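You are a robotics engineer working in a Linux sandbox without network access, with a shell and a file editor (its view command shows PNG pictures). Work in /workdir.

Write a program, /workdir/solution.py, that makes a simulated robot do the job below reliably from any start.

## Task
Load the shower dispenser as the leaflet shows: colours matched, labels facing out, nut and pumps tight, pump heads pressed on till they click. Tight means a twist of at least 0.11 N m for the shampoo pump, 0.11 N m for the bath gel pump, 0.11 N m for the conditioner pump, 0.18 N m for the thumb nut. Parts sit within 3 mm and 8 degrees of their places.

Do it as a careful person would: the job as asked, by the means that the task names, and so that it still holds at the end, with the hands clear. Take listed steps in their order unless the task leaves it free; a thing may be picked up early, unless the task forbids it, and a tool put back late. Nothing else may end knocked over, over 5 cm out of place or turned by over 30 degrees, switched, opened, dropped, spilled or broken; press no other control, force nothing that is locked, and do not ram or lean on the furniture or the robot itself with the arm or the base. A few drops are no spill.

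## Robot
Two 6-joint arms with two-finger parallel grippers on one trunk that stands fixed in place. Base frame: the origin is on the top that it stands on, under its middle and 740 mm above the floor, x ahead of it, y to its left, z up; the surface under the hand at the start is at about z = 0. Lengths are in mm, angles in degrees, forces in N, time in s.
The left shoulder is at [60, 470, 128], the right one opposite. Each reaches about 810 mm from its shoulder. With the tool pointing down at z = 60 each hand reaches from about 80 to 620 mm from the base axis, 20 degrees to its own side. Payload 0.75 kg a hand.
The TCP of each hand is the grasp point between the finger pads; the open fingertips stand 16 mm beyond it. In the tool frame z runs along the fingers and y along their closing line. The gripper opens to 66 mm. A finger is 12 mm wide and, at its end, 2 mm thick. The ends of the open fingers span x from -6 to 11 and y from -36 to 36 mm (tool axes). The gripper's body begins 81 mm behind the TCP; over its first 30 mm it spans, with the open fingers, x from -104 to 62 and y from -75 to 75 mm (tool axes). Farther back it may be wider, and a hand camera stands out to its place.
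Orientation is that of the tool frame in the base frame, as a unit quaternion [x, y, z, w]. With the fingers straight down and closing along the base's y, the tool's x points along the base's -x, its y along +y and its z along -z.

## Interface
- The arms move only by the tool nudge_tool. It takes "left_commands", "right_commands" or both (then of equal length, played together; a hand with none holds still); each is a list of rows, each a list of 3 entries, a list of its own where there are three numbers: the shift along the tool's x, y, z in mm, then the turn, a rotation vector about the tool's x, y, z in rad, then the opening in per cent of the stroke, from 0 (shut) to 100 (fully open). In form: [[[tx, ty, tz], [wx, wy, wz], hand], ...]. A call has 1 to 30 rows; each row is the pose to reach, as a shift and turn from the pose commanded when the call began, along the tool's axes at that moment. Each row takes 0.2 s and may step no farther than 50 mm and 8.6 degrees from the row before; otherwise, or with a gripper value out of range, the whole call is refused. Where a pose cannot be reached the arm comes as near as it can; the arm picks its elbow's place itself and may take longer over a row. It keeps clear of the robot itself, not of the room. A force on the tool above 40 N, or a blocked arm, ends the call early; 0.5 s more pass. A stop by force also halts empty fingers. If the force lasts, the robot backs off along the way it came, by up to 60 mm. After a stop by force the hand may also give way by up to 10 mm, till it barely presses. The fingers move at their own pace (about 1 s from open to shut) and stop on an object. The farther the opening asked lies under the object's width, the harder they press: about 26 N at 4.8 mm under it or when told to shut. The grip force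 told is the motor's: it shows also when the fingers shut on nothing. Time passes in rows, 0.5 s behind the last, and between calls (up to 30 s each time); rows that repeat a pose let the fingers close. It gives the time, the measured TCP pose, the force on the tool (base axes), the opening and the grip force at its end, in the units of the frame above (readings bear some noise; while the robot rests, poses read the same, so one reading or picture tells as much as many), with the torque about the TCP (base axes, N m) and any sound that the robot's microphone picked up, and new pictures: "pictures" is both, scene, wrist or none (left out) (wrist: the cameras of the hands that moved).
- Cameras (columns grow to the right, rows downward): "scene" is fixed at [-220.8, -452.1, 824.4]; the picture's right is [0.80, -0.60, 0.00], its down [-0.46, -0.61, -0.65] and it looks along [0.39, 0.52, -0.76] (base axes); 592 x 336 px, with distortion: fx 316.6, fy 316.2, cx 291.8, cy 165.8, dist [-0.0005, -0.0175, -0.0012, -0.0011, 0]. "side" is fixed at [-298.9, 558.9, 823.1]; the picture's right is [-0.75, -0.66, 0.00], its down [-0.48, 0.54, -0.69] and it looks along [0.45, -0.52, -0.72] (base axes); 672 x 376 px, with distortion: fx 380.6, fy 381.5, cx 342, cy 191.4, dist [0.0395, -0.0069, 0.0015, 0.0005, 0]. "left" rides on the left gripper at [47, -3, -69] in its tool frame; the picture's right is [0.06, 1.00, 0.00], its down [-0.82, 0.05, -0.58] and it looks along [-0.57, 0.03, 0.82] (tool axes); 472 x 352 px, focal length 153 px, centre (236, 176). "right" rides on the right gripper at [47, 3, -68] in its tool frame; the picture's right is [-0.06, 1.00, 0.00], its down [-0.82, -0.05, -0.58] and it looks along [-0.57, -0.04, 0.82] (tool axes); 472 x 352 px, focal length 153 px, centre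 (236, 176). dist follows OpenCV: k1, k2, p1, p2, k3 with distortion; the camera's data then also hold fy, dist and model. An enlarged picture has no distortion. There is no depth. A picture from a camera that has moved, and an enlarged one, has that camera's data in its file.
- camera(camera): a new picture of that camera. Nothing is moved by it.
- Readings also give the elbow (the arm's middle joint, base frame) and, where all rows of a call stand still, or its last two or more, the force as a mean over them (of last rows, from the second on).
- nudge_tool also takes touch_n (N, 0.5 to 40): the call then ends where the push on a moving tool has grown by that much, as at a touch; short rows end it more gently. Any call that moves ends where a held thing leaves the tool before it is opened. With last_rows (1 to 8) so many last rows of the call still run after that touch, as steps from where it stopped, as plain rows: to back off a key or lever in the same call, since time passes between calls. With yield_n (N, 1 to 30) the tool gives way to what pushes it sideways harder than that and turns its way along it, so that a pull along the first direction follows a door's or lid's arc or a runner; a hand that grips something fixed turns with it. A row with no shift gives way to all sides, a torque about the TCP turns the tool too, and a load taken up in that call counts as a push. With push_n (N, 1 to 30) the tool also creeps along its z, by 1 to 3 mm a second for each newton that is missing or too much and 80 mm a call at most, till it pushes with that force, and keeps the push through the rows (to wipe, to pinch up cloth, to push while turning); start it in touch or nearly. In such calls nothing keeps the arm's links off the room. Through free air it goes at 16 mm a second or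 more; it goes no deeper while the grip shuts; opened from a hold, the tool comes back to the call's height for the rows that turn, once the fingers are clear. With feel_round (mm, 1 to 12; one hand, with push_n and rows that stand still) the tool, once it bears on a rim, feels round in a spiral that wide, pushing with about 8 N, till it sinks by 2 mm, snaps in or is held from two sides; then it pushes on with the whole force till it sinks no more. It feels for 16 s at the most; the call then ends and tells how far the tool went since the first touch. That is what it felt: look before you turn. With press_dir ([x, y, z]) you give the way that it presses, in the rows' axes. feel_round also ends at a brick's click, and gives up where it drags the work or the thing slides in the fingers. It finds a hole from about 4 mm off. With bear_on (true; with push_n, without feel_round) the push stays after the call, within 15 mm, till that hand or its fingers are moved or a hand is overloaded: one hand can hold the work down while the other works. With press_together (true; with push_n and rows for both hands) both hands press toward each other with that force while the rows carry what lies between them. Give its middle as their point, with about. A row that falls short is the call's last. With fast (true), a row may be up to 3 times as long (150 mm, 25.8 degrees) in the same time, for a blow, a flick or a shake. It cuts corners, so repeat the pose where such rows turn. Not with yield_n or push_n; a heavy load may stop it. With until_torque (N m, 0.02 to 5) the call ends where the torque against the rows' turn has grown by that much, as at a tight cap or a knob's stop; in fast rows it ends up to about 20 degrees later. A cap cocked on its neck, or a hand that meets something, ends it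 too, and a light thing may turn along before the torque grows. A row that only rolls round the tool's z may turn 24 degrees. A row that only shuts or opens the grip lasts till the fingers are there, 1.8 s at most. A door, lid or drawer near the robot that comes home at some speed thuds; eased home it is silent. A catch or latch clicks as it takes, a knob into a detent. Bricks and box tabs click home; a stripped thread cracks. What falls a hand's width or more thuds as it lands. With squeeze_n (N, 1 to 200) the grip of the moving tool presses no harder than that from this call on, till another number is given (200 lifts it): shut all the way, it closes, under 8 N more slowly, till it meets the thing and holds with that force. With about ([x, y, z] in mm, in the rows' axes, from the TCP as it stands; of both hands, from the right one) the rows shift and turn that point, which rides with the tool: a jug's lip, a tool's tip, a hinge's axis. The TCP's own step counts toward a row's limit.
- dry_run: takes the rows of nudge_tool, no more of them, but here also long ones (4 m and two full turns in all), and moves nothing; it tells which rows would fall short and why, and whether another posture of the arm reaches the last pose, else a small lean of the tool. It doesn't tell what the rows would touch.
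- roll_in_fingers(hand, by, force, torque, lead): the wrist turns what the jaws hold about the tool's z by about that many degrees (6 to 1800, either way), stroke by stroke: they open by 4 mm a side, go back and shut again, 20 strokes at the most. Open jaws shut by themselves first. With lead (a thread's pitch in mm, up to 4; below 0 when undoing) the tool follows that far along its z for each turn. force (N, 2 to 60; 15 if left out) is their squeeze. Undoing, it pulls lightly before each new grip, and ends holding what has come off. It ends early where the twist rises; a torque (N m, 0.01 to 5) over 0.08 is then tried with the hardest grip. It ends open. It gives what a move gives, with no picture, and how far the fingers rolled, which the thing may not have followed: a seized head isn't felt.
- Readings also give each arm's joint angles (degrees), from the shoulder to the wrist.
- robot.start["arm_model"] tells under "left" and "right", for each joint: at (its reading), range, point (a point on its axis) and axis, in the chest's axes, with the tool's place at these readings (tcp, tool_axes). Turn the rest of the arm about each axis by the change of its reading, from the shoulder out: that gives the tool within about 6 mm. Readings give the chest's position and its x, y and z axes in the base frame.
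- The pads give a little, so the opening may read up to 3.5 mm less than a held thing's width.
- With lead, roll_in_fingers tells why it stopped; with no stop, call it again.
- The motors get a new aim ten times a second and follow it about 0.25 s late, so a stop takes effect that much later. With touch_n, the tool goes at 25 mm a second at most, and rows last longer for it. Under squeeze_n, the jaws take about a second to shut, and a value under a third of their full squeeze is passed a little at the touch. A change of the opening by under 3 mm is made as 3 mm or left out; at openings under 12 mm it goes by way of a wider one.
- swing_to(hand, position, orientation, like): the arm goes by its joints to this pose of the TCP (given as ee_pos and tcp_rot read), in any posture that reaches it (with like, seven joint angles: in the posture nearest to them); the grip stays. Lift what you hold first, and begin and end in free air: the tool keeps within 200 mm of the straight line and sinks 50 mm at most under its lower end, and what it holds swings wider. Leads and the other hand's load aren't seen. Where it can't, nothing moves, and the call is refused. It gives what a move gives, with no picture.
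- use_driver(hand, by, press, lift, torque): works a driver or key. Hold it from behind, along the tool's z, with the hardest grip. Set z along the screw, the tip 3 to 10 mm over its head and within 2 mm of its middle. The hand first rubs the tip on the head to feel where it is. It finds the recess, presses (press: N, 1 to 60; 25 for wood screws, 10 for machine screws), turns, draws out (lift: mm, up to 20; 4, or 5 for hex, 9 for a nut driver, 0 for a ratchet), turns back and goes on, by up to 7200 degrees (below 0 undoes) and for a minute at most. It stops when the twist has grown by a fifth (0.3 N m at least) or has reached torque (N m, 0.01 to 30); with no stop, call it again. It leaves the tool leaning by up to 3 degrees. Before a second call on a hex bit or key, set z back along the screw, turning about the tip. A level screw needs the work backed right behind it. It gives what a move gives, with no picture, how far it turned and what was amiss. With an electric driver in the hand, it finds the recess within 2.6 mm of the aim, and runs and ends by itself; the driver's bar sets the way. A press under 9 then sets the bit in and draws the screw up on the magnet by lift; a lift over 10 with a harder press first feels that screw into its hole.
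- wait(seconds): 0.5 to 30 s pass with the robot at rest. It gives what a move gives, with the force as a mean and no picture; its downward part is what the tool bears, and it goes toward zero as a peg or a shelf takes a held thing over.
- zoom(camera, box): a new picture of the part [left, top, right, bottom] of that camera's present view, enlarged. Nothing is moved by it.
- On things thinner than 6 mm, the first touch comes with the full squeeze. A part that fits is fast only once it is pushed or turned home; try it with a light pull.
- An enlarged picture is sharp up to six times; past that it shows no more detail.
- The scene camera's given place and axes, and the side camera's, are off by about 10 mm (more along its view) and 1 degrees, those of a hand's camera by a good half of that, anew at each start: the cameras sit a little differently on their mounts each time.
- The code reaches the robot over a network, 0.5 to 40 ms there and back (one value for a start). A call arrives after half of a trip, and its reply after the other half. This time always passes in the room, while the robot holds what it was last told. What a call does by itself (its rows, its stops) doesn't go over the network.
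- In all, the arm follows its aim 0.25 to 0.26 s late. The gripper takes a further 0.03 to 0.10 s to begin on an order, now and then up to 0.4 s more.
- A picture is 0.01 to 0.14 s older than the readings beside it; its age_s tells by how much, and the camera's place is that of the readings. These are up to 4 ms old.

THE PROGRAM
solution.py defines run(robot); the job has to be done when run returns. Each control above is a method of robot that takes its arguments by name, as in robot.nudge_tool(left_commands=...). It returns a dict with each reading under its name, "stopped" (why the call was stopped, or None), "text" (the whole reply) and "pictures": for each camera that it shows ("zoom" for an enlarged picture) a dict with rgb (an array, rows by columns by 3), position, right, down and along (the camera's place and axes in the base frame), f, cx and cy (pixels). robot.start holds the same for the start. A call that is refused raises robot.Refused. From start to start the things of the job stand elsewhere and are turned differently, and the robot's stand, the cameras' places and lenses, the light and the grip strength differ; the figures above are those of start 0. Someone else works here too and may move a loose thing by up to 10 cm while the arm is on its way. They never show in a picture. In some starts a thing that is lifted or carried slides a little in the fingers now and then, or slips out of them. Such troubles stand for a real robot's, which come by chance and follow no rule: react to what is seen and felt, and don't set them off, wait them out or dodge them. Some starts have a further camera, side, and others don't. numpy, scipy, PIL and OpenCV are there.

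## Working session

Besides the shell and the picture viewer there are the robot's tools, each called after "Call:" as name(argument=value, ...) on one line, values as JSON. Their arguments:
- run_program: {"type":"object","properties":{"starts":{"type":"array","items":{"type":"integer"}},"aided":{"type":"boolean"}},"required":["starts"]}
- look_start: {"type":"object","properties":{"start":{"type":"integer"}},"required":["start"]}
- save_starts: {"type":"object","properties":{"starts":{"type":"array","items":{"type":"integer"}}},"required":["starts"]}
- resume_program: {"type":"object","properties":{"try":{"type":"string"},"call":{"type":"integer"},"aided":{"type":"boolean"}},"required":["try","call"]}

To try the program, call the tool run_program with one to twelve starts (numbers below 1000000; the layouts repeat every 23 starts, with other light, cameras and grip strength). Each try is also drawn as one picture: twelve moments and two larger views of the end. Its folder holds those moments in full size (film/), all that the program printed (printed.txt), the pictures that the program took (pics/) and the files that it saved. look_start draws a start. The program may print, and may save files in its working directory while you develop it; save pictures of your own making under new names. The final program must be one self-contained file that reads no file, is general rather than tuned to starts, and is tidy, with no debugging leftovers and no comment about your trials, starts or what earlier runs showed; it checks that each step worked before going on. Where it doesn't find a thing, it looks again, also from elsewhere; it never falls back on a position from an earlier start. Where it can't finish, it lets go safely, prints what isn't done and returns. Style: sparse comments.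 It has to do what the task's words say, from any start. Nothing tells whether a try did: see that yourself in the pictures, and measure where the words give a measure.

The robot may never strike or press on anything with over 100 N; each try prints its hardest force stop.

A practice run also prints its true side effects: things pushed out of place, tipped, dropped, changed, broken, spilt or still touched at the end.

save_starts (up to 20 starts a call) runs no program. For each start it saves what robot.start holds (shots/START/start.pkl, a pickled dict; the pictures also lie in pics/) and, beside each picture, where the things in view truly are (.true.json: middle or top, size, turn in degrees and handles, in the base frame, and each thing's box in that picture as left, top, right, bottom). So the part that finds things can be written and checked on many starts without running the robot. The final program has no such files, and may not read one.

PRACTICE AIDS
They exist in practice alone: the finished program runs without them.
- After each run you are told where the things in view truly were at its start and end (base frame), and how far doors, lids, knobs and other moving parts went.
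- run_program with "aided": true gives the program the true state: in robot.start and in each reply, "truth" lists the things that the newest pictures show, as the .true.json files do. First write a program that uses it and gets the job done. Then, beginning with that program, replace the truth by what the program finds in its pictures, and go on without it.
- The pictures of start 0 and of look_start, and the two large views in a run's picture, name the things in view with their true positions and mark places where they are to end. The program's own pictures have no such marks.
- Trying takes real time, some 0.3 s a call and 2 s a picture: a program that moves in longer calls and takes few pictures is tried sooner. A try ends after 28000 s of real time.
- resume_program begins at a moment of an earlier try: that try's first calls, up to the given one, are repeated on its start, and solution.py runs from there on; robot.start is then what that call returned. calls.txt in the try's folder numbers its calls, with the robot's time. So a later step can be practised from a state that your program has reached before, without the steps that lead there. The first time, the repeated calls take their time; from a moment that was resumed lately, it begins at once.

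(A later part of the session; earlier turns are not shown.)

```bash
cd /workdir; cat src/cell.py
```

```text
from find import *


# ---------------------------------------------------------------- the work place

UP, ROUND = np.array([0, 0, 1.0]), list(range(0, 360, 15))
TILTS, STEEP = (0, -10, 10, -20, 20, -27, 27, -33, 33), (-40, 40, -50, 50, -60, 60)
FLAT, OVER = (-75, 75, -90, 90, -102, 102), (-115, 115, -130, 130, -140, 140, -160, 160, 180)
ROLLS, ENDWISE = ((0, 0), (0, 12), (0, -12)), ((0, 90), (0, -90))
LEANINGS = list(itertools.product((0, 10, -10), (0, -15, -30, 15), [0]))
LOOKOUTS = (150, 70, 0), (60, 180, 70), (80, 300, 0), (280, 330, 0), (250, 160, -70)


def grasps(points, width, pad, yaws, tilts=TILTS, skews=((0, 0),)):
    """Tool poses on a part; the pads meet it at one of the points, pad mm beyond the TCP.

    With a skew (mm, degrees) the hand is rolled and comes off-centre, and the fingers draw the part in as they shut."""
    return [SimpleNamespace(T=pose(p, down(rad(yaw), (0, rad(tilt))) @ rx(rad(roll))) @ pose([-2.4, 0, -pad]), width=width, pad=pad,
                            skew=pose(rz(rad(yaw)) @ [0, aside, 0]), opening=min(STROKE, width + 16 + 2 * abs(aside)),
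                            cost=(abs(aside) + min(abs(roll), 45)) / 6 + max(0, pad - 10) / 2)
            for p, yaw, tilt, (aside, roll) in itertools.product(points, yaws, tilts, skews)]


def both_ways(*yaws):
    return [yaw + flip for yaw in yaws for flip in (0, 180)]


def resting(shape, R):
    """The pose, turned so, with the shape on the table and the middle of its axis over the origin."""
    P = shape.points
    return pose([*(-R[:2, 2] * (P[:, 2].min() + P[:, 2].max()) / 2), -(P @ R[2]).min()], R)


def kind(shape, grasps, spare=(), steep=(), level=0.0, white=None, turns=(0,), flat_top=False):
    """spare: grasps that only serve to move it on the table; steep: to stand it up again; turns: the turns that make no difference."""
    solids = shape.solids + (white.solids if white else [])
    whole, outside, width = Shape(solids, holes=shape.holes), skin(solids, 10), grasps[0].width
    sides = [rx(np.pi / 2) @ rz(a) for a in rad([-90] if white else turns[::3] if len(turns) > 1 else (0, 180, -90))]
    rests = [pose()] * (white is None), [resting(whole, R) for R in sides], [resting(whole, rx(np.pi))] * flat_top
    return SimpleNamespace(**locals())


KINDS = {
    'bottle': kind(BOTTLE, grasps([(0, 0, 88)], 42, 8, (90, 270)), grasps([(0, 0, 88)], 42, 8, (0, 180)),
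                   grasps([(0, 0, 72)], 42, 6, ROUND[::6], STEEP) + grasps([(0, 0, 30), (0, 0, 72)], 42, 6, ROUND[::6], (-85, 85))
                   + grasps([(0, 0, 30), (0, 0, 72)], 56, 6, ROUND[3::6], (-85, 85))),
    'yoke': kind(YOKE, grasps([(0, y, 2) for y in (-31, 31)], 40, 14, (90, 270), TILTS[:5]), level=8),
    'nut': kind(NUT, grasps([(0, 0, 10)], 26.4, 8, ROUND, TILTS[:5]), turns=ROUND, flat_top=True, steep=[
        *grasps([(0, 0, 10)], 26.4, 11, ROUND, STEEP), *grasps([(0, 0, 10)], 26.4, 10, ROUND[::12], FLAT),
        *grasps([(0, 0, 7)], 26.4, 12, ROUND[::3], OVER), *grasps([(0, 0, 7.5)], 15, 9, ROUND, [0], ENDWISE)]),
    'pump': kind(COLLAR, grasps([(0, 0, 10.5)], 31, 9, ROUND, TILTS + STEEP[1::2]), level=RACK_TOP, white=STEM, turns=ROUND, steep=[
        *grasps([(0, 0, 9)], 31, 11, both_ways(0, -15, 15, -28, 28), (-85, 85, -60, 60, -110, 110)),
        *grasps([(0, 0, -45), (0, 0, -80)], 5, 13.5, both_ways(0, -15, 15), (-85, 85, -60, 60, -110, 110))]),
    'head': kind(HEAD, grasps([(0, 0, 17)], 25.2, 7, both_ways(0, -15, 15, -30, 30)), [
        *grasps([(0, 0, 17)], 25.2, 10, both_ways(-30, 30, -42, 42), TILTS[:7], ((0, 0), (8, 0), (-8, 0), (8, 12), (-8, -12), (15, 10), (-15, -10))),
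        *(g for pad in (8, 12) for g in grasps([(-10.8, 0, 16.5)], 46.8, pad, both_ways(90, 78, 102), TILTS, ROLLS))], [
        *(g for z, tilts in ((16.5, STEEP + FLAT), (13, OVER)) for g in grasps([(0, 0, z)], 25.2, 12, both_ways(0, -30, 30), tilts)),
        *(g for z, tilts in ((16.5, STEEP + FLAT), (13, OVER)) for g in grasps([(-10.8, 0, z)], 46.8, 13, both_ways(90, 78, 102), tilts)),
        *grasps([(0, 0, 10.5)], 21, 9, ROUND, [0], ENDWISE)], flat_top=True),
}


class Part(Thing):
    def __init__(self, sort, tint):
        self.sort, self.kind, self.fitted, self.shots, self.last, self.turned, self.tried = sort, KINDS[sort], None, [], None, 0.0, []
        super().__init__(self.kind.whole, None, tint)
        self.name = f"{COLOURS.get(tint, '')} {sort}".strip()

    @property
    def askew(self):
        """Whether it may be slanted or at another height than its usual one."""
        return self.sort == 'yoke' or bool(lean(self.T) > 4 or abs(self.T[2, 3] - self.kind.level) > 6)

    def lose(self):
        self.last, self.T, self.fitted = self.last if self.T is None else self.T[:3, 3] * [1, 1, 0], None, None

    def focus(self, T=None):
        """The points that a close picture should take in."""
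        P = self.shape.points
        return apply(self.T if T is None else T, P[P[:, 2] >= 0])

    def lacks_spout(self, T, pic, others):
        """A head's round body fits at any turn; this tells a wrong one."""
        P = apply(T, np.array([[(x, y, 16.5) for y in np.linspace(-3.4, 3.4, 7)] for x in range(-31, -16, 2)]))
        P = P[in_view(pic, P[:, 3], others)]
        return self.sort == 'head' and len(P) > 2 and pic.sample(pic.mask(self.tint), pic.project(P)).max(1).mean() < 0.2

    def shows_hub(self, T, pics, others):
        """A nut's outline fits either way up; this tells rings on what should be its plain face."""
        lines, ripples = apply(T, np.stack([ring(r, 15, n=24) for r in np.arange(5, 11, 0.25)], 1)), []
        for pic in pics:
            P = lines[in_view(pic, lines[:, 0], others) & in_view(pic, lines[:, -1], others)]
            if self.sort == 'nut' and len(P) and T[:3, 2] @ (pic.eye - T[:3, 3]) > 0.4 * norm(pic.eye - T[:3, 3]):
                light = pic.sample(np.log(cv2.GaussianBlur(pic.rgb[..., 0], (0, 0), 0.8) + 20), pic.project(P))
                ripples += list(abs(light[:, 4:] + light[:, :-4] - 2 * light[:, 2:-2]).max(1))
        return len(ripples) > 5 and np.median(ripples) > 0.1

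    def pieces(self, T=None):
        T = self.T if T is None else T
        return [Thing(self.kind.shape, T, self.tint)] + ([Thing(self.kind.white, T)] if self.kind.white else [])


class Patch:
    """A low obstacle, known by the spots of the table that it covers."""

    def __init__(self, spots, height):
        self.spots, self.height = np.vstack([spots, [1e4, 1e4]]), height

    def distance(self, P):
        return np.maximum(cKDTree(self.spots).query(P[:, :2])[0] - 1, P[:, 2] - self.height).min()


class Lost(Trouble):
    """A part is not where it was thought to be."""


class Cell:
    """What stands where, and moving and looking among it."""

    def __init__(self, robot):
        self.robot, self.arms = robot, [Arm(robot, 'left'), Arm(robot, 'right')]
        self.calib = Calibration(self.arms)
        self.parts = {(sort, tint): Part(sort, tint) for sort, tints in (
            ('bottle', COLOURS), ('pump', COLOURS), ('yoke', ['black']), ('head', COLOURS), ('nut', ['brass'])) for tint in tints}
        self.fixed, self.rest, self.active, self.shots = [Thing(STAND, pose())], [], None, []

    @property
    def base(self):
        return Thing(BASE, self.calib.base)

    def things(self, *but):
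        """All that is known to stand about, except for the given parts."""
        for p in self.parts.values():
            if p.fitted is not None:
                p.T = self.calib.base @ p.fitted
        held = [a.held for a in self.arms]
        return self.fixed + [self.base] + [p for p in self.parts.values() if p.T is not None and p not in but and p not in held]

    def nearest(self, p):
        return min(self.arms, key=lambda arm: norm(arm.shoulder - p))

    def gaps(self, P, *but):
        """Distance of the points from each obstacle; the last is the space behind the base, where the leaflet stands."""
        return np.array([t.distance(P) for t in self.things(*but) + self.rest + [Thing(BEHIND, self.calib.base)]])

    def room(self, arm, T, P, *but):
        """The same for points that ride with the tool at this pose; the forearm counts against the robot's stand."""
        gaps, joints = self.gaps(apply(T, P), *but), arm.chain(arm.ik(T))[2]
        gaps[0] = min(gaps[0], STAND.distance(np.linspace(joints[2], joints[3], 12), 70).min() - 38)
        return gaps

    def use(self, arm):
        """One arm works at a time; the other is parked."""
        if self.active not in (None, arm):
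            self.park(self.active)
        self.active = arm
        arm.reset_aim()

    def route(self, arm, goal, opening, aside):
        """Postures that lead, after a step aside, over everything that is in the way; None if there are none."""
        P = hand_points(round(max(arm.opening, opening or 0)))
        if arm.held:
            P = np.vstack([P, apply(arm.hold, arm.held.kind.outside)])
        need = np.minimum(np.minimum(self.room(arm, arm.T, P), self.room(arm, goal, P)) - 3, 14)
        need[-1] -= min(25, norm(aside))
        far = norm((goal - arm.T)[:2, 3]) > 50
        lowest = NECK + 12 - min(apply(T, P)[:, 2].min() - T[2, 3] for T in (arm.T, goal)) if far else 0
        least, best, start = 7, None, shifted(arm.T, aside)
        for detour, z in itertools.product((False, True), [lowest] + [z for z in range(90, 361, 30) if z > lowest]):
            stops = [arm.T, start, arm.raised(start, z), arm.raised(goal, z), goal]
            if detour:
                stops.insert(3, arm.unpolar(np.r_[rad(-55) * arm.side, 330, (arm.polar(stops[2]) + arm.polar(stops[3]))[2:] / 2]))
            wanted = [q for A, B in zip(stops, stops[1:]) if norm(A - B) > 1e-6 for q in arm.arc(B, A)]
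            path = [np.clip(q, LOWEST - rad(3), HIGHEST + rad(3)) for q in wanted]
            short = 0 if np.array_equal(path, wanted) else 2
            for a, b in zip([arm.q] + path, path):
                gaps = np.minimum(*(self.room(arm, arm.fk(q), P) for q in ((a + b) / 2, b)))
                short = max(short, (need - gaps).max()) if abs(b - a).max() < 0.8 else np.inf
                if short >= least:
                    break
            if short < least and path and "robot's body" in arm.rehearse(path):
                short += 5
            if short < least:
                least, best = short - 1, path
            if least < 1:
                break
        return best

    def go(self, arm, *goals, opening=None):
        """Move to the first of the goals that there is a free way to."""
        self.use(arm)
        for aside, goal in itertools.product((0 * UP, *ring(25, 0, n=8), *ring(60, 0, n=8)), goals):
            path = self.route(arm, goal, opening, aside) if arm.slack(goal) > -3 else None
            if path:
                arm.must(arm.follow(path, grip=opening and 100 * opening / STROKE))
                arm.confirm_aim()
            if path is not None:
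                return
        raise Trouble('there is no free way')

    def park(self, arm):
        self.active = None
        self.go(arm, pose([290, 450 * arm.side, 320], down(0)))
        self.active = None

    def visit(self, arm, target, offset):
        """Bring the hand's camera near target + offset, with the target in its free view."""
        options = []
        for pull, yaw, tilt in itertools.product(range(0, 300, 25), rad(np.arange(-150, 151, 30)), rad([-30, -15, 0, 15])):
            eye = target + offset + rz(arm.bearing(target)) @ [-pull, 0, 0]
            R = down(arm.bearing(eye) + yaw, (0, tilt))
            x, y, z = R.T @ (target - eye)
            cost = (np.arctan2(-x, z) - 0.12) ** 2 / 0.03 + np.arctan2(y, z) ** 2 / 0.2 + (yaw / 2) ** 2 + (tilt / 0.5) ** 2 + pull / 25
            options.append((cost, pose(eye - R @ arm.mount[:3, 3], R)))
        free = (T for _, T in sorted(options, key=lambda o: o[0])
                if arm.slack(T) > 2 and self.room(arm, T, hand_points(STROKE))[:-1].min() > 15)
        self.go(arm, *itertools.islice(free, 12), opening=STROKE)

    def tour(self, arm):
        """Go round the lookouts and give a picture from each."""
        for x, y, yaw in LOOKOUTS:
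            p = np.array([x, y * arm.side, 320])
            self.go(arm, pose(p, down(arm.bearing(p) + rad(yaw) * arm.side)), opening=STROKE)
            yield arm.snap()

    def calibrate(self, arm):
        shots, close, seen = [], [], False
        for pic in self.tour(arm):
            shots.append(pic)
            arm.table = table_colour([p.pixels for p in shots])
            if len(shots) in (1, 4):
                self.calib.see_fingers(arm.snap(np.array([apply(arm.T, [2, y, 8]) for y in (-42, 42)]), 14))
            seen = self.see_base(arm, close) or seen if seen else self.calib.find_base(arm.place_picture(pic))
        if not seen:
            raise Trouble('the base is not to be seen')
        for offset in (-110, 0, 265), (0, 0, 275), (70, 0, 275):
            self.visit(arm, apply(self.calib.base, [15, 0, 25]), self.calib.base[:3, :3] @ offset)
            shots.append(arm.snap())
            self.see_base(arm, close)
        for pic in shots + close:
            pic.table = arm.table
        self.shots += shots
        return close

    def see_base(self, arm, kept=None):
        pic = arm.snap(self.base.corners(), 8)
        good = self.calib.see_base(pic, [t for t in self.things() if t.shape is not BASE])
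        if good and kept is not None:
            kept.append(pic)
        return good

    def survey(self):
        for arm in self.arms:
            arm.reset_aim()
            arm.must(arm.follow(arm.arc(arm.raised(arm.T, 300))))
            arm.must(arm.follow(arm.arc(pose([290, 450 * arm.side, 320], down(0)))))
        self.read_tags([pic for arm in self.arms for pic in self.calibrate(arm)])
        for pic in self.shots:
            pic.arm.place_picture(pic)
        for part in self.parts.values():
            self.spot(part, self.shots)
        pumps = np.array([p.T[:3, 3] for p in self.parts.values() if p.sort == 'pump' and p.T is not None])
        if len(pumps) > 1:
            along = np.linalg.svd(pumps - pumps.mean(0))[2][0]
            self.fixed.append(Thing(RACK, pose([*pumps.mean(0)[:2], 0], rz(np.arctan2(along[0], -along[1]))), 'wood'))

    def read_tags(self, pics):
        """Which pocket has which colour on its tag."""
        spots = np.array([[(-28, y + dy, z) for dy in (-15, -8, 0, 8, 15) for z in (17, 28)] for y in (PITCH, 0, -PITCH)])
        hues = np.zeros((3, 2))
        for pic in pics:
            pic.arm.place_picture(pic)
            P, eye = apply(self.calib.base, spots), apply(inv(self.calib.base), pic.eye)
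            if in_view(pic, P.reshape(-1, 3)).all():
                hue = np.median(pic.sample(np.dstack(pic.chroma()[:2]), pic.project(P)), 1)
                hues += (hue - hue.mean(0)) * max(0, (-28 - eye[0]) / norm(eye)) ** 2
        usual = {'green': (-0.27, 0.15), 'orange': (0.42, 0.15), 'pink': (0.49, -0.05)}
        order = max(itertools.permutations(COLOURS), key=lambda tints: (hues * [usual[t] for t in tints]).sum())
        if not hues.any():
            raise Trouble('the colour tags are not to be seen')
        self.pocket = dict(zip(order, (PITCH, 0, -PITCH)))

    def may_stand(self, part, T):
        """Rules out what is seen in the leaflet, far off or on another thing."""
        x, y, _ = apply(inv(self.calib.base), T[:3, 3])
        return -330 < x < 230 and abs(y) < 560 and self.gaps(apply(T, part.shape.cloud(70)), part)[:-1].min() > -9

    def spot(self, part, pics):
        """Find a part that stands as usual."""
        T, score = detect(part.pieces()[0], pose([0, 0, part.kind.level]), pics, self.things(part), functools.partial(self.may_stand, part))
        part.T, part.shots = T if score > 0.18 else None, list(pics)
        return part.T is not None

    def surroundings(self, part):
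        """What may hide a part, and what may show its colour."""
        others = self.things(part)
        return others, [t for t in others if t.tint == part.tint] + [Thing(BEHIND, self.calib.base @ pose([70, 0, 0]))]

    def close_ups(self, part, middle):
        """Pictures of a place from two or three free sides and from above."""
        arm, others, pics = self.nearest(middle), self.things(part), []
        box = middle + np.vstack([np.eye(3), -np.eye(3)]) * (22 + min(60, np.ptp(part.shape.points, axis=0).max() / 2))
        offsets = [rz(arm.bearing(middle) + a) @ [-120, 0, 165] for a in rad([65, -65, 180, 0, 120, -120])]
        offsets.sort(key=lambda offset: any(t.hides(middle + offset, middle[None] + offset / 8, 5)[0] for t in others))
        for offset in *offsets[:2], 200 * UP:
            with contextlib.suppress(Trouble):
                self.visit(arm, middle, offset)
                pics.append(arm.snap(box))
        return pics

    def make_out(self, part, middle, pics):
        """Fit a part, however it lies, to close pictures of a patch of its colour; True if it is there."""
        thing, around = Thing(part.kind.shape, None, part.tint), self.surroundings(part)
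        reach, round_ = 20 + np.ptp(thing.shape.points, axis=0).max() / 2, len(part.kind.turns) > 1
        middle = next(patches(thing, pics, lattice(middle - reach, middle + reach, reach / 15), *around), None)
        if middle is None:
            return False
        others, best = [t for t in around[0] if norm(t.T[:2, 3] - middle[:2]) < 220], 0.6
        for T in postures(thing, pics, middle, rad([0] if round_ else ROUND), *around):
            for slant in 7, 3, 1:
                if slant == 1 and part.shows_hub(T, pics, others):
                    T = T @ pose([0, 0, 20.2], rx(np.pi))
                move, share = fit_apart(part.pieces(T), pics, spread(2, 2, slant, slant), middle, others)
                T = move @ T
                if share < 0.45:
                    break
            self.note(part, share, lean(T), T[:3, 3], apply(T, part.shape.points)[:, 2].min())
            if share > best and apply(T, part.shape.points)[:, 2].min() > -6:
                part.T, part.shots, best = T, pics, share
        if part.T is not None and not part.askew:
            part.T = upright(part.T, part.T[2, 3])
        elif part.T is not None and round_:
            part.T = pose(part.T[:3, 3], rz(np.arctan2(part.T[1, 2], part.T[0, 2])) @ ry(rad(lean(part.T))))
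        return part.T is not None

    def searches(self, part):
        """More and more pictures to find a part in: first round where it was last, then from everywhere."""
        pics, arms = [], self.arms
        if part.last is not None:
            arms = sorted(arms, key=lambda arm: norm(arm.shoulder - part.last))
            for offset in (0, 0, 340), (-70, 130, 310), (-70, -130, 310):
                with contextlib.suppress(Trouble):
                    self.visit(arms[0], part.last, rz(arms[0].bearing(part.last)) @ offset)
                    pics.append(arms[0].snap())
            yield pics
        for arm in arms:
            pics += self.tour(arm)
            yield pics

    def locate(self, part):
        """Search for a part that is missing."""
        if part.T is not None:
            return
        grid, seen = lattice((-140, -580, 4), (440, 580, 200), 7.0), []
        for pics in self.searches(part):
            if part.sort == 'yoke' and self.spot(part, pics):
                return
            for middle in itertools.islice(patches(Thing(part.kind.shape, None, part.tint), pics, grid, *self.surroundings(part)), 3):
                if all(norm(middle - p) > 15 for p in seen) and self.make_out(part, middle, self.close_ups(part, middle)):
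                    return
                seen.append(middle)
        raise Trouble(f'the {part.name} is not to be found')

    def look(self, arm, part, off, rough=False):
        """Measure a part afresh, given how far off it may be."""
        pivot = apply(part.T, part.kind.shape.points.mean(0))
        pic = arm.snap(part.focus(), 10 if rough else 5)
        others = [pic.fingers] + [t for t in self.things(part) if norm(t.T[:2, 3] - pivot[:2]) < 220]
        cov = spread(off, *((off, off) if part.askew else (0.5, 0.2)), 8 if rough else 2) + self.calib.doubt(pic, pivot)
        T, share = None, -1
        for slant in LEANINGS if rough and part.sort == 'yoke' else [(0, 0, 0)]:
            guess = motion(np.r_[0, 0, 0, part.T[:3, :3] @ rad(slant)], pivot) @ part.T
            things = part.pieces(guess)
            found = fit(things, [pic], cov, pivot, others, True) if rough else refit(things, [pic], cov / 4, cov, pivot, others)
            if found.share > share + 0.02:
                T, share = found.move @ guess, found.share
        if share < 0.45 or (contrast(part.pieces(T)[0], pic, others[1:]) or 0) < 0.15 or part.lacks_spout(T, pic, others[1:]):
            raise Lost(f'the {part.name} is not where it was')
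        part.T = T
        return pic
```

```bash
cd /workdir; cat src/arm.py src/geo.py
```

```text
from shapes import *


# ---------------------------------------------------------------- arms

UPPER, FORE, HAND, STROKE = np.array([59.55, 0, 300]), 300.0, 199.8, 66.0
LOWEST, HIGHEST = rad([-171, -100, 28, -100, 12, -171]), rad([171, 66, 172, 100, 122, 171])
FRICTION = rad([0.11, 0.7, 0.48, 0.12, 0.14, 0.17])
GIVE = rad([0.5, 0.25, 0.27, 0.5, 0.47, 0.5]) / 1000
WRIST_STIFFNESS = 0.157  # N m per degree


class Trouble(Exception):
    pass


def down(yaw, tilt=(0, 0)):
    """Fingers down; tilt is a turn about the tool's x and y."""
    return rz(yaw) @ ry(np.pi) @ rot([tilt[0], tilt[1], 0])


class Arm:
    """Joint readings plus their offsets are q; aim is what the motors were last told."""

    def __init__(self, robot, name):
        self.robot, self.name = robot, name
        self.side = 1 if name == 'left' else -1
        self.shoulder = np.array([60.0, 470.0 * self.side, 128.0])
        s = self.side
        self.mount = self.given_mount = pose([46.6, -3.0 * s, -68.6], Rotation.from_matrix(
            [[0.0597 * s, -0.8165, -0.5743], [0.9982, 0.0488 * s, 0.0345 * s], [0, -0.5752, 0.818]]).as_matrix())
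        self.offset, self.grip, self.lost, self.allowed = np.zeros(6), 100.0, True, {}
        self.held, self.grasp, self.hold, self.turn, self.drift, self.heard = None, None, pose(), pose(), pose(), ''
        self.table, self.lens = (0.07, 0.19, 4.9), Picture(robot.start['pictures'][name])
        self.read(robot.start)
        self.aim = self.motors.copy()

    def chain(self, q):
        s = -self.side
        R1 = rz(s * q[0])
        R2, R3 = R1 @ ry(q[1]), R1 @ ry(q[1] + q[2])
        R4 = R3 @ rz(s * q[3])
        R6 = R4 @ ry(q[4]) @ rz(s * q[5])
        elbow = self.shoulder + R2 @ UPPER
        wrist = elbow + R3[:, 2] * FORE
        axes = np.array([[0, 0, s], R1[:, 1], R1[:, 1], s * R3[:, 2], R4[:, 1], s * R6[:, 2]])
        return pose(wrist + R6[:, 2] * HAND, R6), axes, np.array([self.shoulder] * 2 + [elbow] + [wrist] * 3)

    def fk(self, q):
        return self.chain(q)[0]

    def jacobian(self, q, point=(0, 0, 0)):
        T, axes, pivots = self.chain(q)
        return np.vstack([np.cross(axes, apply(T, point) - pivots).T, axes.T])

    def ik(self, T):
        s, w = -self.side, T[:3, 3] - T[:3, 2] * HAND - self.shoulder
        a, r, upper, kink = np.arctan2(w[1], w[0]), norm(w[:2]), norm(UPPER), np.arctan2(UPPER[0], UPPER[2])
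        bend = np.arccos(np.clip((w @ w - upper ** 2 - FORE ** 2) / (2 * upper * FORE), -1, 1))
        q2 = np.arctan2(r, w[2]) - np.arctan2(FORE * np.sin(bend), upper + FORE * np.cos(bend)) - kink
        M = (rz(a) @ ry(q2 + bend + kink)).T @ T[:3, :3]
        return np.array([s * a, q2, bend + kink, s * np.arctan2(M[1, 2], M[0, 2]),
                         np.arccos(np.clip(M[2, 2], -1, 1)), s * np.arctan2(M[2, 1], -M[2, 0])])

    def slack(self, T):
        """Degrees by which the joints stay within their working range at this pose."""
        q = self.ik(T)
        return deg(min((q - LOWEST).min(), (HIGHEST - q).min()))

    def sag(self, q):
        T, axes, pivots = self.chain(q)
        levers = np.cross(pivots[3] + 110 * T[:3, 2] - pivots, [0, 0, -1.0])
        return (levers * axes).sum(1) * rad([0, 1.95, 1.55, 3.0, 2.0, 0]) / 1000

    def read(self, reply):
        n = self.name
        q = rad(np.delete(reply[n + '_joint angles'], 2))
        miss = gap(pose(reply[n + '_ee_pos'], Rotation.from_quat(reply[n + '_tcp_rot']).as_matrix()), self.fk(q))
        J, w = self.jacobian(q), 1 / np.square([0.06] * 3 + [rad(0.05)] * 3)
        self.motors = q + np.linalg.solve((J.T * w) @ J + np.eye(6) / rad(0.04) ** 2, (J.T * w) @ miss)
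        self.opening, self.squeeze, self.reply = reply[n + '_opening'], reply[n + '_gripper_force'], reply
        self.heard += str(reply.get('heard') or '')

    @property
    def q(self):
        return self.motors + self.offset

    @property
    def T(self):
        return self.fk(self.q)

    def strain(self):
        """How far each joint is held off its rest."""
        return self.motors - self.sag(self.motors) - self.aim

    def rows(self, aims):
        start = inv(self.fk(self.aim))
        return {self.name + '_commands': [[D[:3, 3].round(3).tolist(), rotvec(D[:3, :3]).round(6).tolist(), self.grip]
                                          for D in (start @ self.fk(q) for q in aims)]}

    def send(self, aims, grip=None, **options):
        """Play motor aims, one a row. A stop leaves the true aim unknown."""
        self.grip = self.grip if grip is None else float(np.clip(grip, 0, 100))
        for k in range(0, len(aims), 30):
            self.read(self.robot.nudge_tool(**self.rows(aims[k:k + 30]), **options))
            self.aim = np.array(aims[k:k + 30][-1])
            if self.reply['stopped'] or 'out of reach' in self.reply['text']:
                self.lose_aim()
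                return False
        return True

    def rehearse(self, path):
        """What the robot, which keeps clear of its own body, says to these postures."""
        return self.robot.dry_run(**self.rows([q - self.offset - self.sag(q) for q in path[::-1 - len(path) // 30][::-1]]))['text']

    def reaches(self, T):
        """Whether the hand can come down to this pose, by way of a swing close to the shoulder."""
        key = (T.round(2) + 0.0).tobytes()
        if key not in self.allowed:
            hubs = [self.unpolar(np.r_[v[0], 280, 470, v[3], 0, 0]) for v in (self.polar(self.T), self.polar(T))]
            stops = [self.T, *hubs, self.raised(T, 260)]
            path = [q for A, B in zip(stops, stops[1:]) for q in self.arc(B, A)]
            self.allowed[key] = 'posture' not in self.rehearse(path + [self.ik(shifted(T, rz(self.bearing(T[:3, 3])) @ [-2, 0, -4]))])
        return self.allowed[key]

    def must(self, went):
        if not went:
            raise Trouble(f"the {self.name} arm was stopped: {self.reply['stopped'] or 'out of reach'}")

    def set_opening(self, opening):
        return self.send([self.aim], 100 * opening / STROKE)

    def lose_aim(self):
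        self.aim, self.lost = self.motors - self.sag(self.motors), True

    def confirm_aim(self):
        """In free air: give the motors their aim as an absolute pose, since the rows only add up."""
        T = self.fk(self.aim)
        try:
            self.read(self.robot.swing_to(hand=self.name, position=T[:3, 3].round(2).tolist(), like=np.insert(deg(self.aim), 2, 0).tolist(),
                                          orientation=Rotation.from_matrix(T[:3, :3]).as_quat().round(6).tolist()))
            self.lost = False
        except self.robot.Refused:
            self.lost = True

    def reset_aim(self):
        if self.lost:
            self.lose_aim()
            self.confirm_aim()

    def rows_to(self, start, aim, step):
        A, B = self.fk(start), self.fk(aim)
        n = max(1, int(np.ceil(norm(B[:3, 3] - A[:3, 3]) / step)), int(np.ceil(deg(norm(rotvec(A[:3, :3].T @ B[:3, :3]))) / 8.2)))
        return [start + (aim - start) * (k + 1) / n for k in range(n)]

    def follow(self, path, step=40.0, grip=None, **options):
        """Go through joint postures that lie close together, leading each joint by its friction."""
        aims, last, lead = [self.aim], self.q, -self.strain()
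        for q in path:
            lead = np.clip(lead + 2 * (q - last), -FRICTION, FRICTION)
            aims += self.rows_to(aims[-1], q - self.offset - self.sag(q) + lead, step + 8)
            last = q
        return self.send(aims[1:], grip, **options)

    def line(self, goal, step=40.0, start=None):
        """Postures along the straight way to a pose."""
        A = self.T if start is None else start
        d = gap(goal, A)
        n = max(1, int(np.ceil(norm(d[:3]) / step)), int(np.ceil(deg(norm(d[3:])) / 7)))
        return [self.ik(pose(A[:3, 3] + d[:3] * k / n, rot(d[3:] * k / n) @ A[:3, :3])) for k in range(1, n + 1)]

    def move(self, goal, step=40.0, grip=None, **options):
        return self.follow(self.line(goal, step), step, grip, **options)

    def polar(self, T):
        """Bearing, radius and height of the wrist, then the tool's yaw against that bearing and its tilt."""
        w = T[:3, 3] - T[:3, 2] * HAND - self.shoulder
        bearing = np.arctan2(w[1], w[0])
        x, y, z, s = Rotation.from_matrix(down(bearing).T @ T[:3, :3]).as_quat(canonical=True)
        yaw = -2 * np.arctan2(z, s)
        return np.array([bearing, norm(w[:2]), w[2], yaw, *rotvec(down(bearing + yaw).T @ T[:3, :3])[:2]])

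    def unpolar(self, v):
        R = down(v[0] + v[3], v[4:])
        return pose(self.shoulder + rz(v[0]) @ [v[1], 0, v[2]] + R[:, 2] * HAND, R)

    def arc(self, goal, start=None, step=42.0):
        """Postures along a sweep round the shoulder."""
        a, b = self.polar(self.T if start is None else start), self.polar(goal)
        T = [self.unpolar(v) for v in np.linspace(a, b, 7)]
        d = np.array([gap(A, B) for A, B in zip(T, T[1:])])
        n = max(1, int(np.ceil(6 * max(norm(d[:, :3], axis=1).max() / step, deg(norm(d[:, 3:], axis=1).max()) / 7.5))))
        return [self.ik(self.unpolar(v)) for v in np.linspace(a, b, n + 1)[1:]]

    def bearing(self, p):
        return np.arctan2(p[1] - self.shoulder[1], p[0] - self.shoulder[0])

    def above(self, T, rise):
        """The pose lifted; close to the arm's foot it also has to move outward."""
        outward = 0.3 * (norm(T[:2, 3] - self.shoulder[:2]) < 150)
        return shifted(T, rise * rz(self.bearing(T[:3, 3])) @ [outward, 0, 1])

    def raised(self, T, z):
        """The pose lifted to at least that height, and drawn in as far as it must be to reach it."""
        T = shifted(T, [0, 0, max(0, z - T[2, 3])])
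        for _ in range(30):
            if self.ik(T)[2] > LOWEST[2]:
                break
            T = shifted(T, rz(self.bearing(T[:3, 3])) @ [-8, 0, 0])
        return T

    def lean_on(self, q, force, point=(0, 0, 0)):
        """The motors' aim that pushes with this force (base axes) at posture q."""
        torque = self.jacobian(q, point)[:3].T @ force
        return q - self.offset - self.sag(q) + GIVE * torque + FRICTION * np.tanh(torque / 300)

    def push(self, q, force):
        """Bear on what is gripped at posture q; the last joint stays."""
        return self.send([np.r_[self.lean_on(q, force)[:5], self.aim[5]]])

    def rest_at(self, T):
        """Aim the motors, without any lead, at the place and axis of this pose; the last joint stays."""
        q = self.ik(T)
        return self.send(self.rows_to(self.aim, np.r_[(q - self.offset - self.sag(q))[:5], self.aim[5]], 10))

    def roll(self, angle, step=22.0, **options):
        """Turn the last joint alone to this angle; clockwise from above counts up."""
        aim = np.r_[self.aim[:5], -self.side * rad(angle)]
        return self.send(np.linspace(self.aim, aim, 2 + int(deg(abs(aim - self.aim)[5]) / step))[1:], **options)

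    @property
    def rolled(self):
        return -self.side * deg(self.motors[5])

    @property
    def twist(self):
        return self.side * deg(self.strain()[5]) * WRIST_STIFFNESS

    def miss(self, goal, point=(0, 0, 0)):
        return gap(goal @ pose(point), self.T @ pose(point))

    def correct(self, goal, point=(0, 0, 0), scale=(0.3, 0.8, 0.7), rows=1):
        """One fine step; scale is the error that counts sideways, in height and in angle."""
        J, e = self.jacobian(self.q, point), self.miss(goal, point)
        w = 1 / np.square([scale[0], scale[0], scale[1]] + [rad(scale[2])] * 3)
        strain, best = self.strain(), None
        for use in np.ndindex(2, 2, 2, 2, 2, 2):
            k = np.flatnonzero(use)
            dq = np.zeros(6)
            dq[k] = np.linalg.solve((J[:, k].T * w) @ J[:, k] + 1e-6 * np.eye(len(k)), (J[:, k].T * w) @ e)
            scatter = rad(0.07) + 0.12 * np.maximum(FRICTION + np.sign(dq) * strain, 0)
            cost = w @ (e - J @ dq) ** 2 + w @ (J[:, k] ** 2 @ scatter[k] ** 2)
            if best is None or cost < best[0]:
                best = cost, dq
        dq = self.want = best[1]
        lead = np.where(dq == 0, np.clip(-strain, -0.6 * FRICTION, 0.6 * FRICTION),
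                        np.sign(dq) * np.clip(-strain * np.sign(dq), 0.9 * FRICTION, 2.2 * FRICTION))
        aim = self.motors + dq - self.sag(self.motors + dq) + lead
        return self.send([self.aim + (aim - self.aim) * (k + 1) / rows for k in range(rows)])

    def settle(self, goal, point=(0, 0, 0), side=0.6, height=1.0, angle=1.2, tries=8):
        """Correct till the pose is reached; what bars the way down is not pushed against."""
        above = 0
        for _ in range(tries):
            if above > 2 and -self.miss(goal, point)[2] > 0.75 * above:
                goal = shifted(goal, [0, 0, 0.5 - self.miss(goal, point)[2]])
            e = self.miss(goal, point)
            if norm(e[:2]) < side and abs(e[2]) < height and deg(norm(e[3:])) < angle:
                return True
            above = -e[2]
            if not self.correct(goal, point, (side, height, angle), 1 + int(norm(e[:3]) / 15 + deg(norm(e[3:])) / 5)):
                break
        return False

    def snap(self, P=None, pad=6):
        """A picture of this hand's camera, enlarged round the points if there are any."""
        if P is None:
            return self.picture(self.robot.camera(camera=self.name)['pictures'][self.name])
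        self.lens.T, size = self.T @ self.mount, np.array([self.lens.w, self.lens.h])
        uv = np.clip(self.lens.project(P), 0, size)
        half = np.clip((np.ptp(uv, axis=0) / 2 + pad) / size, 1 / 12, 0.5).max() * size
        middle = np.clip((uv.min(0) + uv.max(0)) / 2, half, size - half)
        box = np.clip([middle - half, middle + half], 0, size).ravel().round(2).tolist()
        return self.picture(self.robot.zoom(camera=self.name, box=box)['pictures']['zoom'])

    def picture(self, data):
        pic = Picture(data, self.table)
        pic.arm, pic.motors, pic.opening = self, self.ik(pic.T @ inv(self.given_mount)), self.opening
        return self.place_picture(pic)

    def place_picture(self, pic):
        """Set the camera's place by the corrected joints and mount."""
        pic.tool = self.fk(pic.motors + self.offset)
        pic.T, pic.fingers = pic.tool @ self.mount, Thing(finger_shape(pic.opening), pic.tool, 'black')
        return pic
import contextlib
import functools
import itertools
from types import SimpleNamespace

import cv2
import numpy as np
from scipy.spatial import ConvexHull, cKDTree
from scipy.spatial.transform import Rotation

rad, deg, norm = np.radians, np.degrees, np.linalg.norm


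# ---------------------------------------------------------------- geometry

def rot(v):
    return cv2.Rodrigues(np.asarray(v, float))[0]


def rotvec(R):
    return Rotation.from_matrix(R).as_rotvec()


def rx(a):
    return rot([a, 0, 0])


def ry(a):
    return rot([0, a, 0])


def rz(a):
    return rot([0, 0, a])


def pose(p=(0, 0, 0), R=None):
    T = np.eye(4)
    T[:3, 3] = p
    if R is not None:
        T[:3, :3] = R
    return T


def inv(T):
    return pose(-T[:3, :3].T @ T[:3, 3], T[:3, :3].T)


def apply(T, P):
    return np.asarray(P, float) @ T[:3, :3].T + T[:3, 3]


def shifted(T, d):
    return pose(T[:3, 3] + d, T[:3, :3])


def motion(x, pivot):
    """Shift x[:3] and turn x[3:] about the pivot, as a transform."""
    R = rot(x[3:])
    return pose(pivot + x[:3] - R @ pivot, R)


def gap(A, B):
    """Shift and turn that take pose B to pose A."""
    return np.r_[A[:3, 3] - B[:3, 3], rotvec(A[:3, :3] @ B[:3, :3].T)]


def skew(v):
    return np.array([[0, -v[2], v[1]], [v[2], 0, -v[0]], [-v[1], v[0], 0]])


def lever(d):
    """Refers a small shift and turn to a point that lies d farther on."""
    A = np.eye(6)
    A[:3, 3:] = -skew(d)
    return A


def spread(xy, z, tilt, turn):
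    return np.diag(np.square([xy, xy, z, rad(tilt), rad(tilt), rad(turn)]))


def heading(T):
    return np.arctan2(T[1, 0], T[0, 0])


def lean(T):
    return deg(np.arccos(np.clip(T[2, 2], -1, 1)))


def upright(T, z):
    return pose([*T[:2, 3], z], rz(heading(T)))


def lattice(low, high, step):
    """Points that fill a box, as upright columns."""
    P = np.stack(np.meshgrid(*(np.arange(a, b, step) for a, b in zip(low, high))), -1)
    return P.reshape(-1, *P.shape[2:])


def ramp(x, lo, hi):
    return np.clip((x - lo) / (hi - lo), 0, 1)
```

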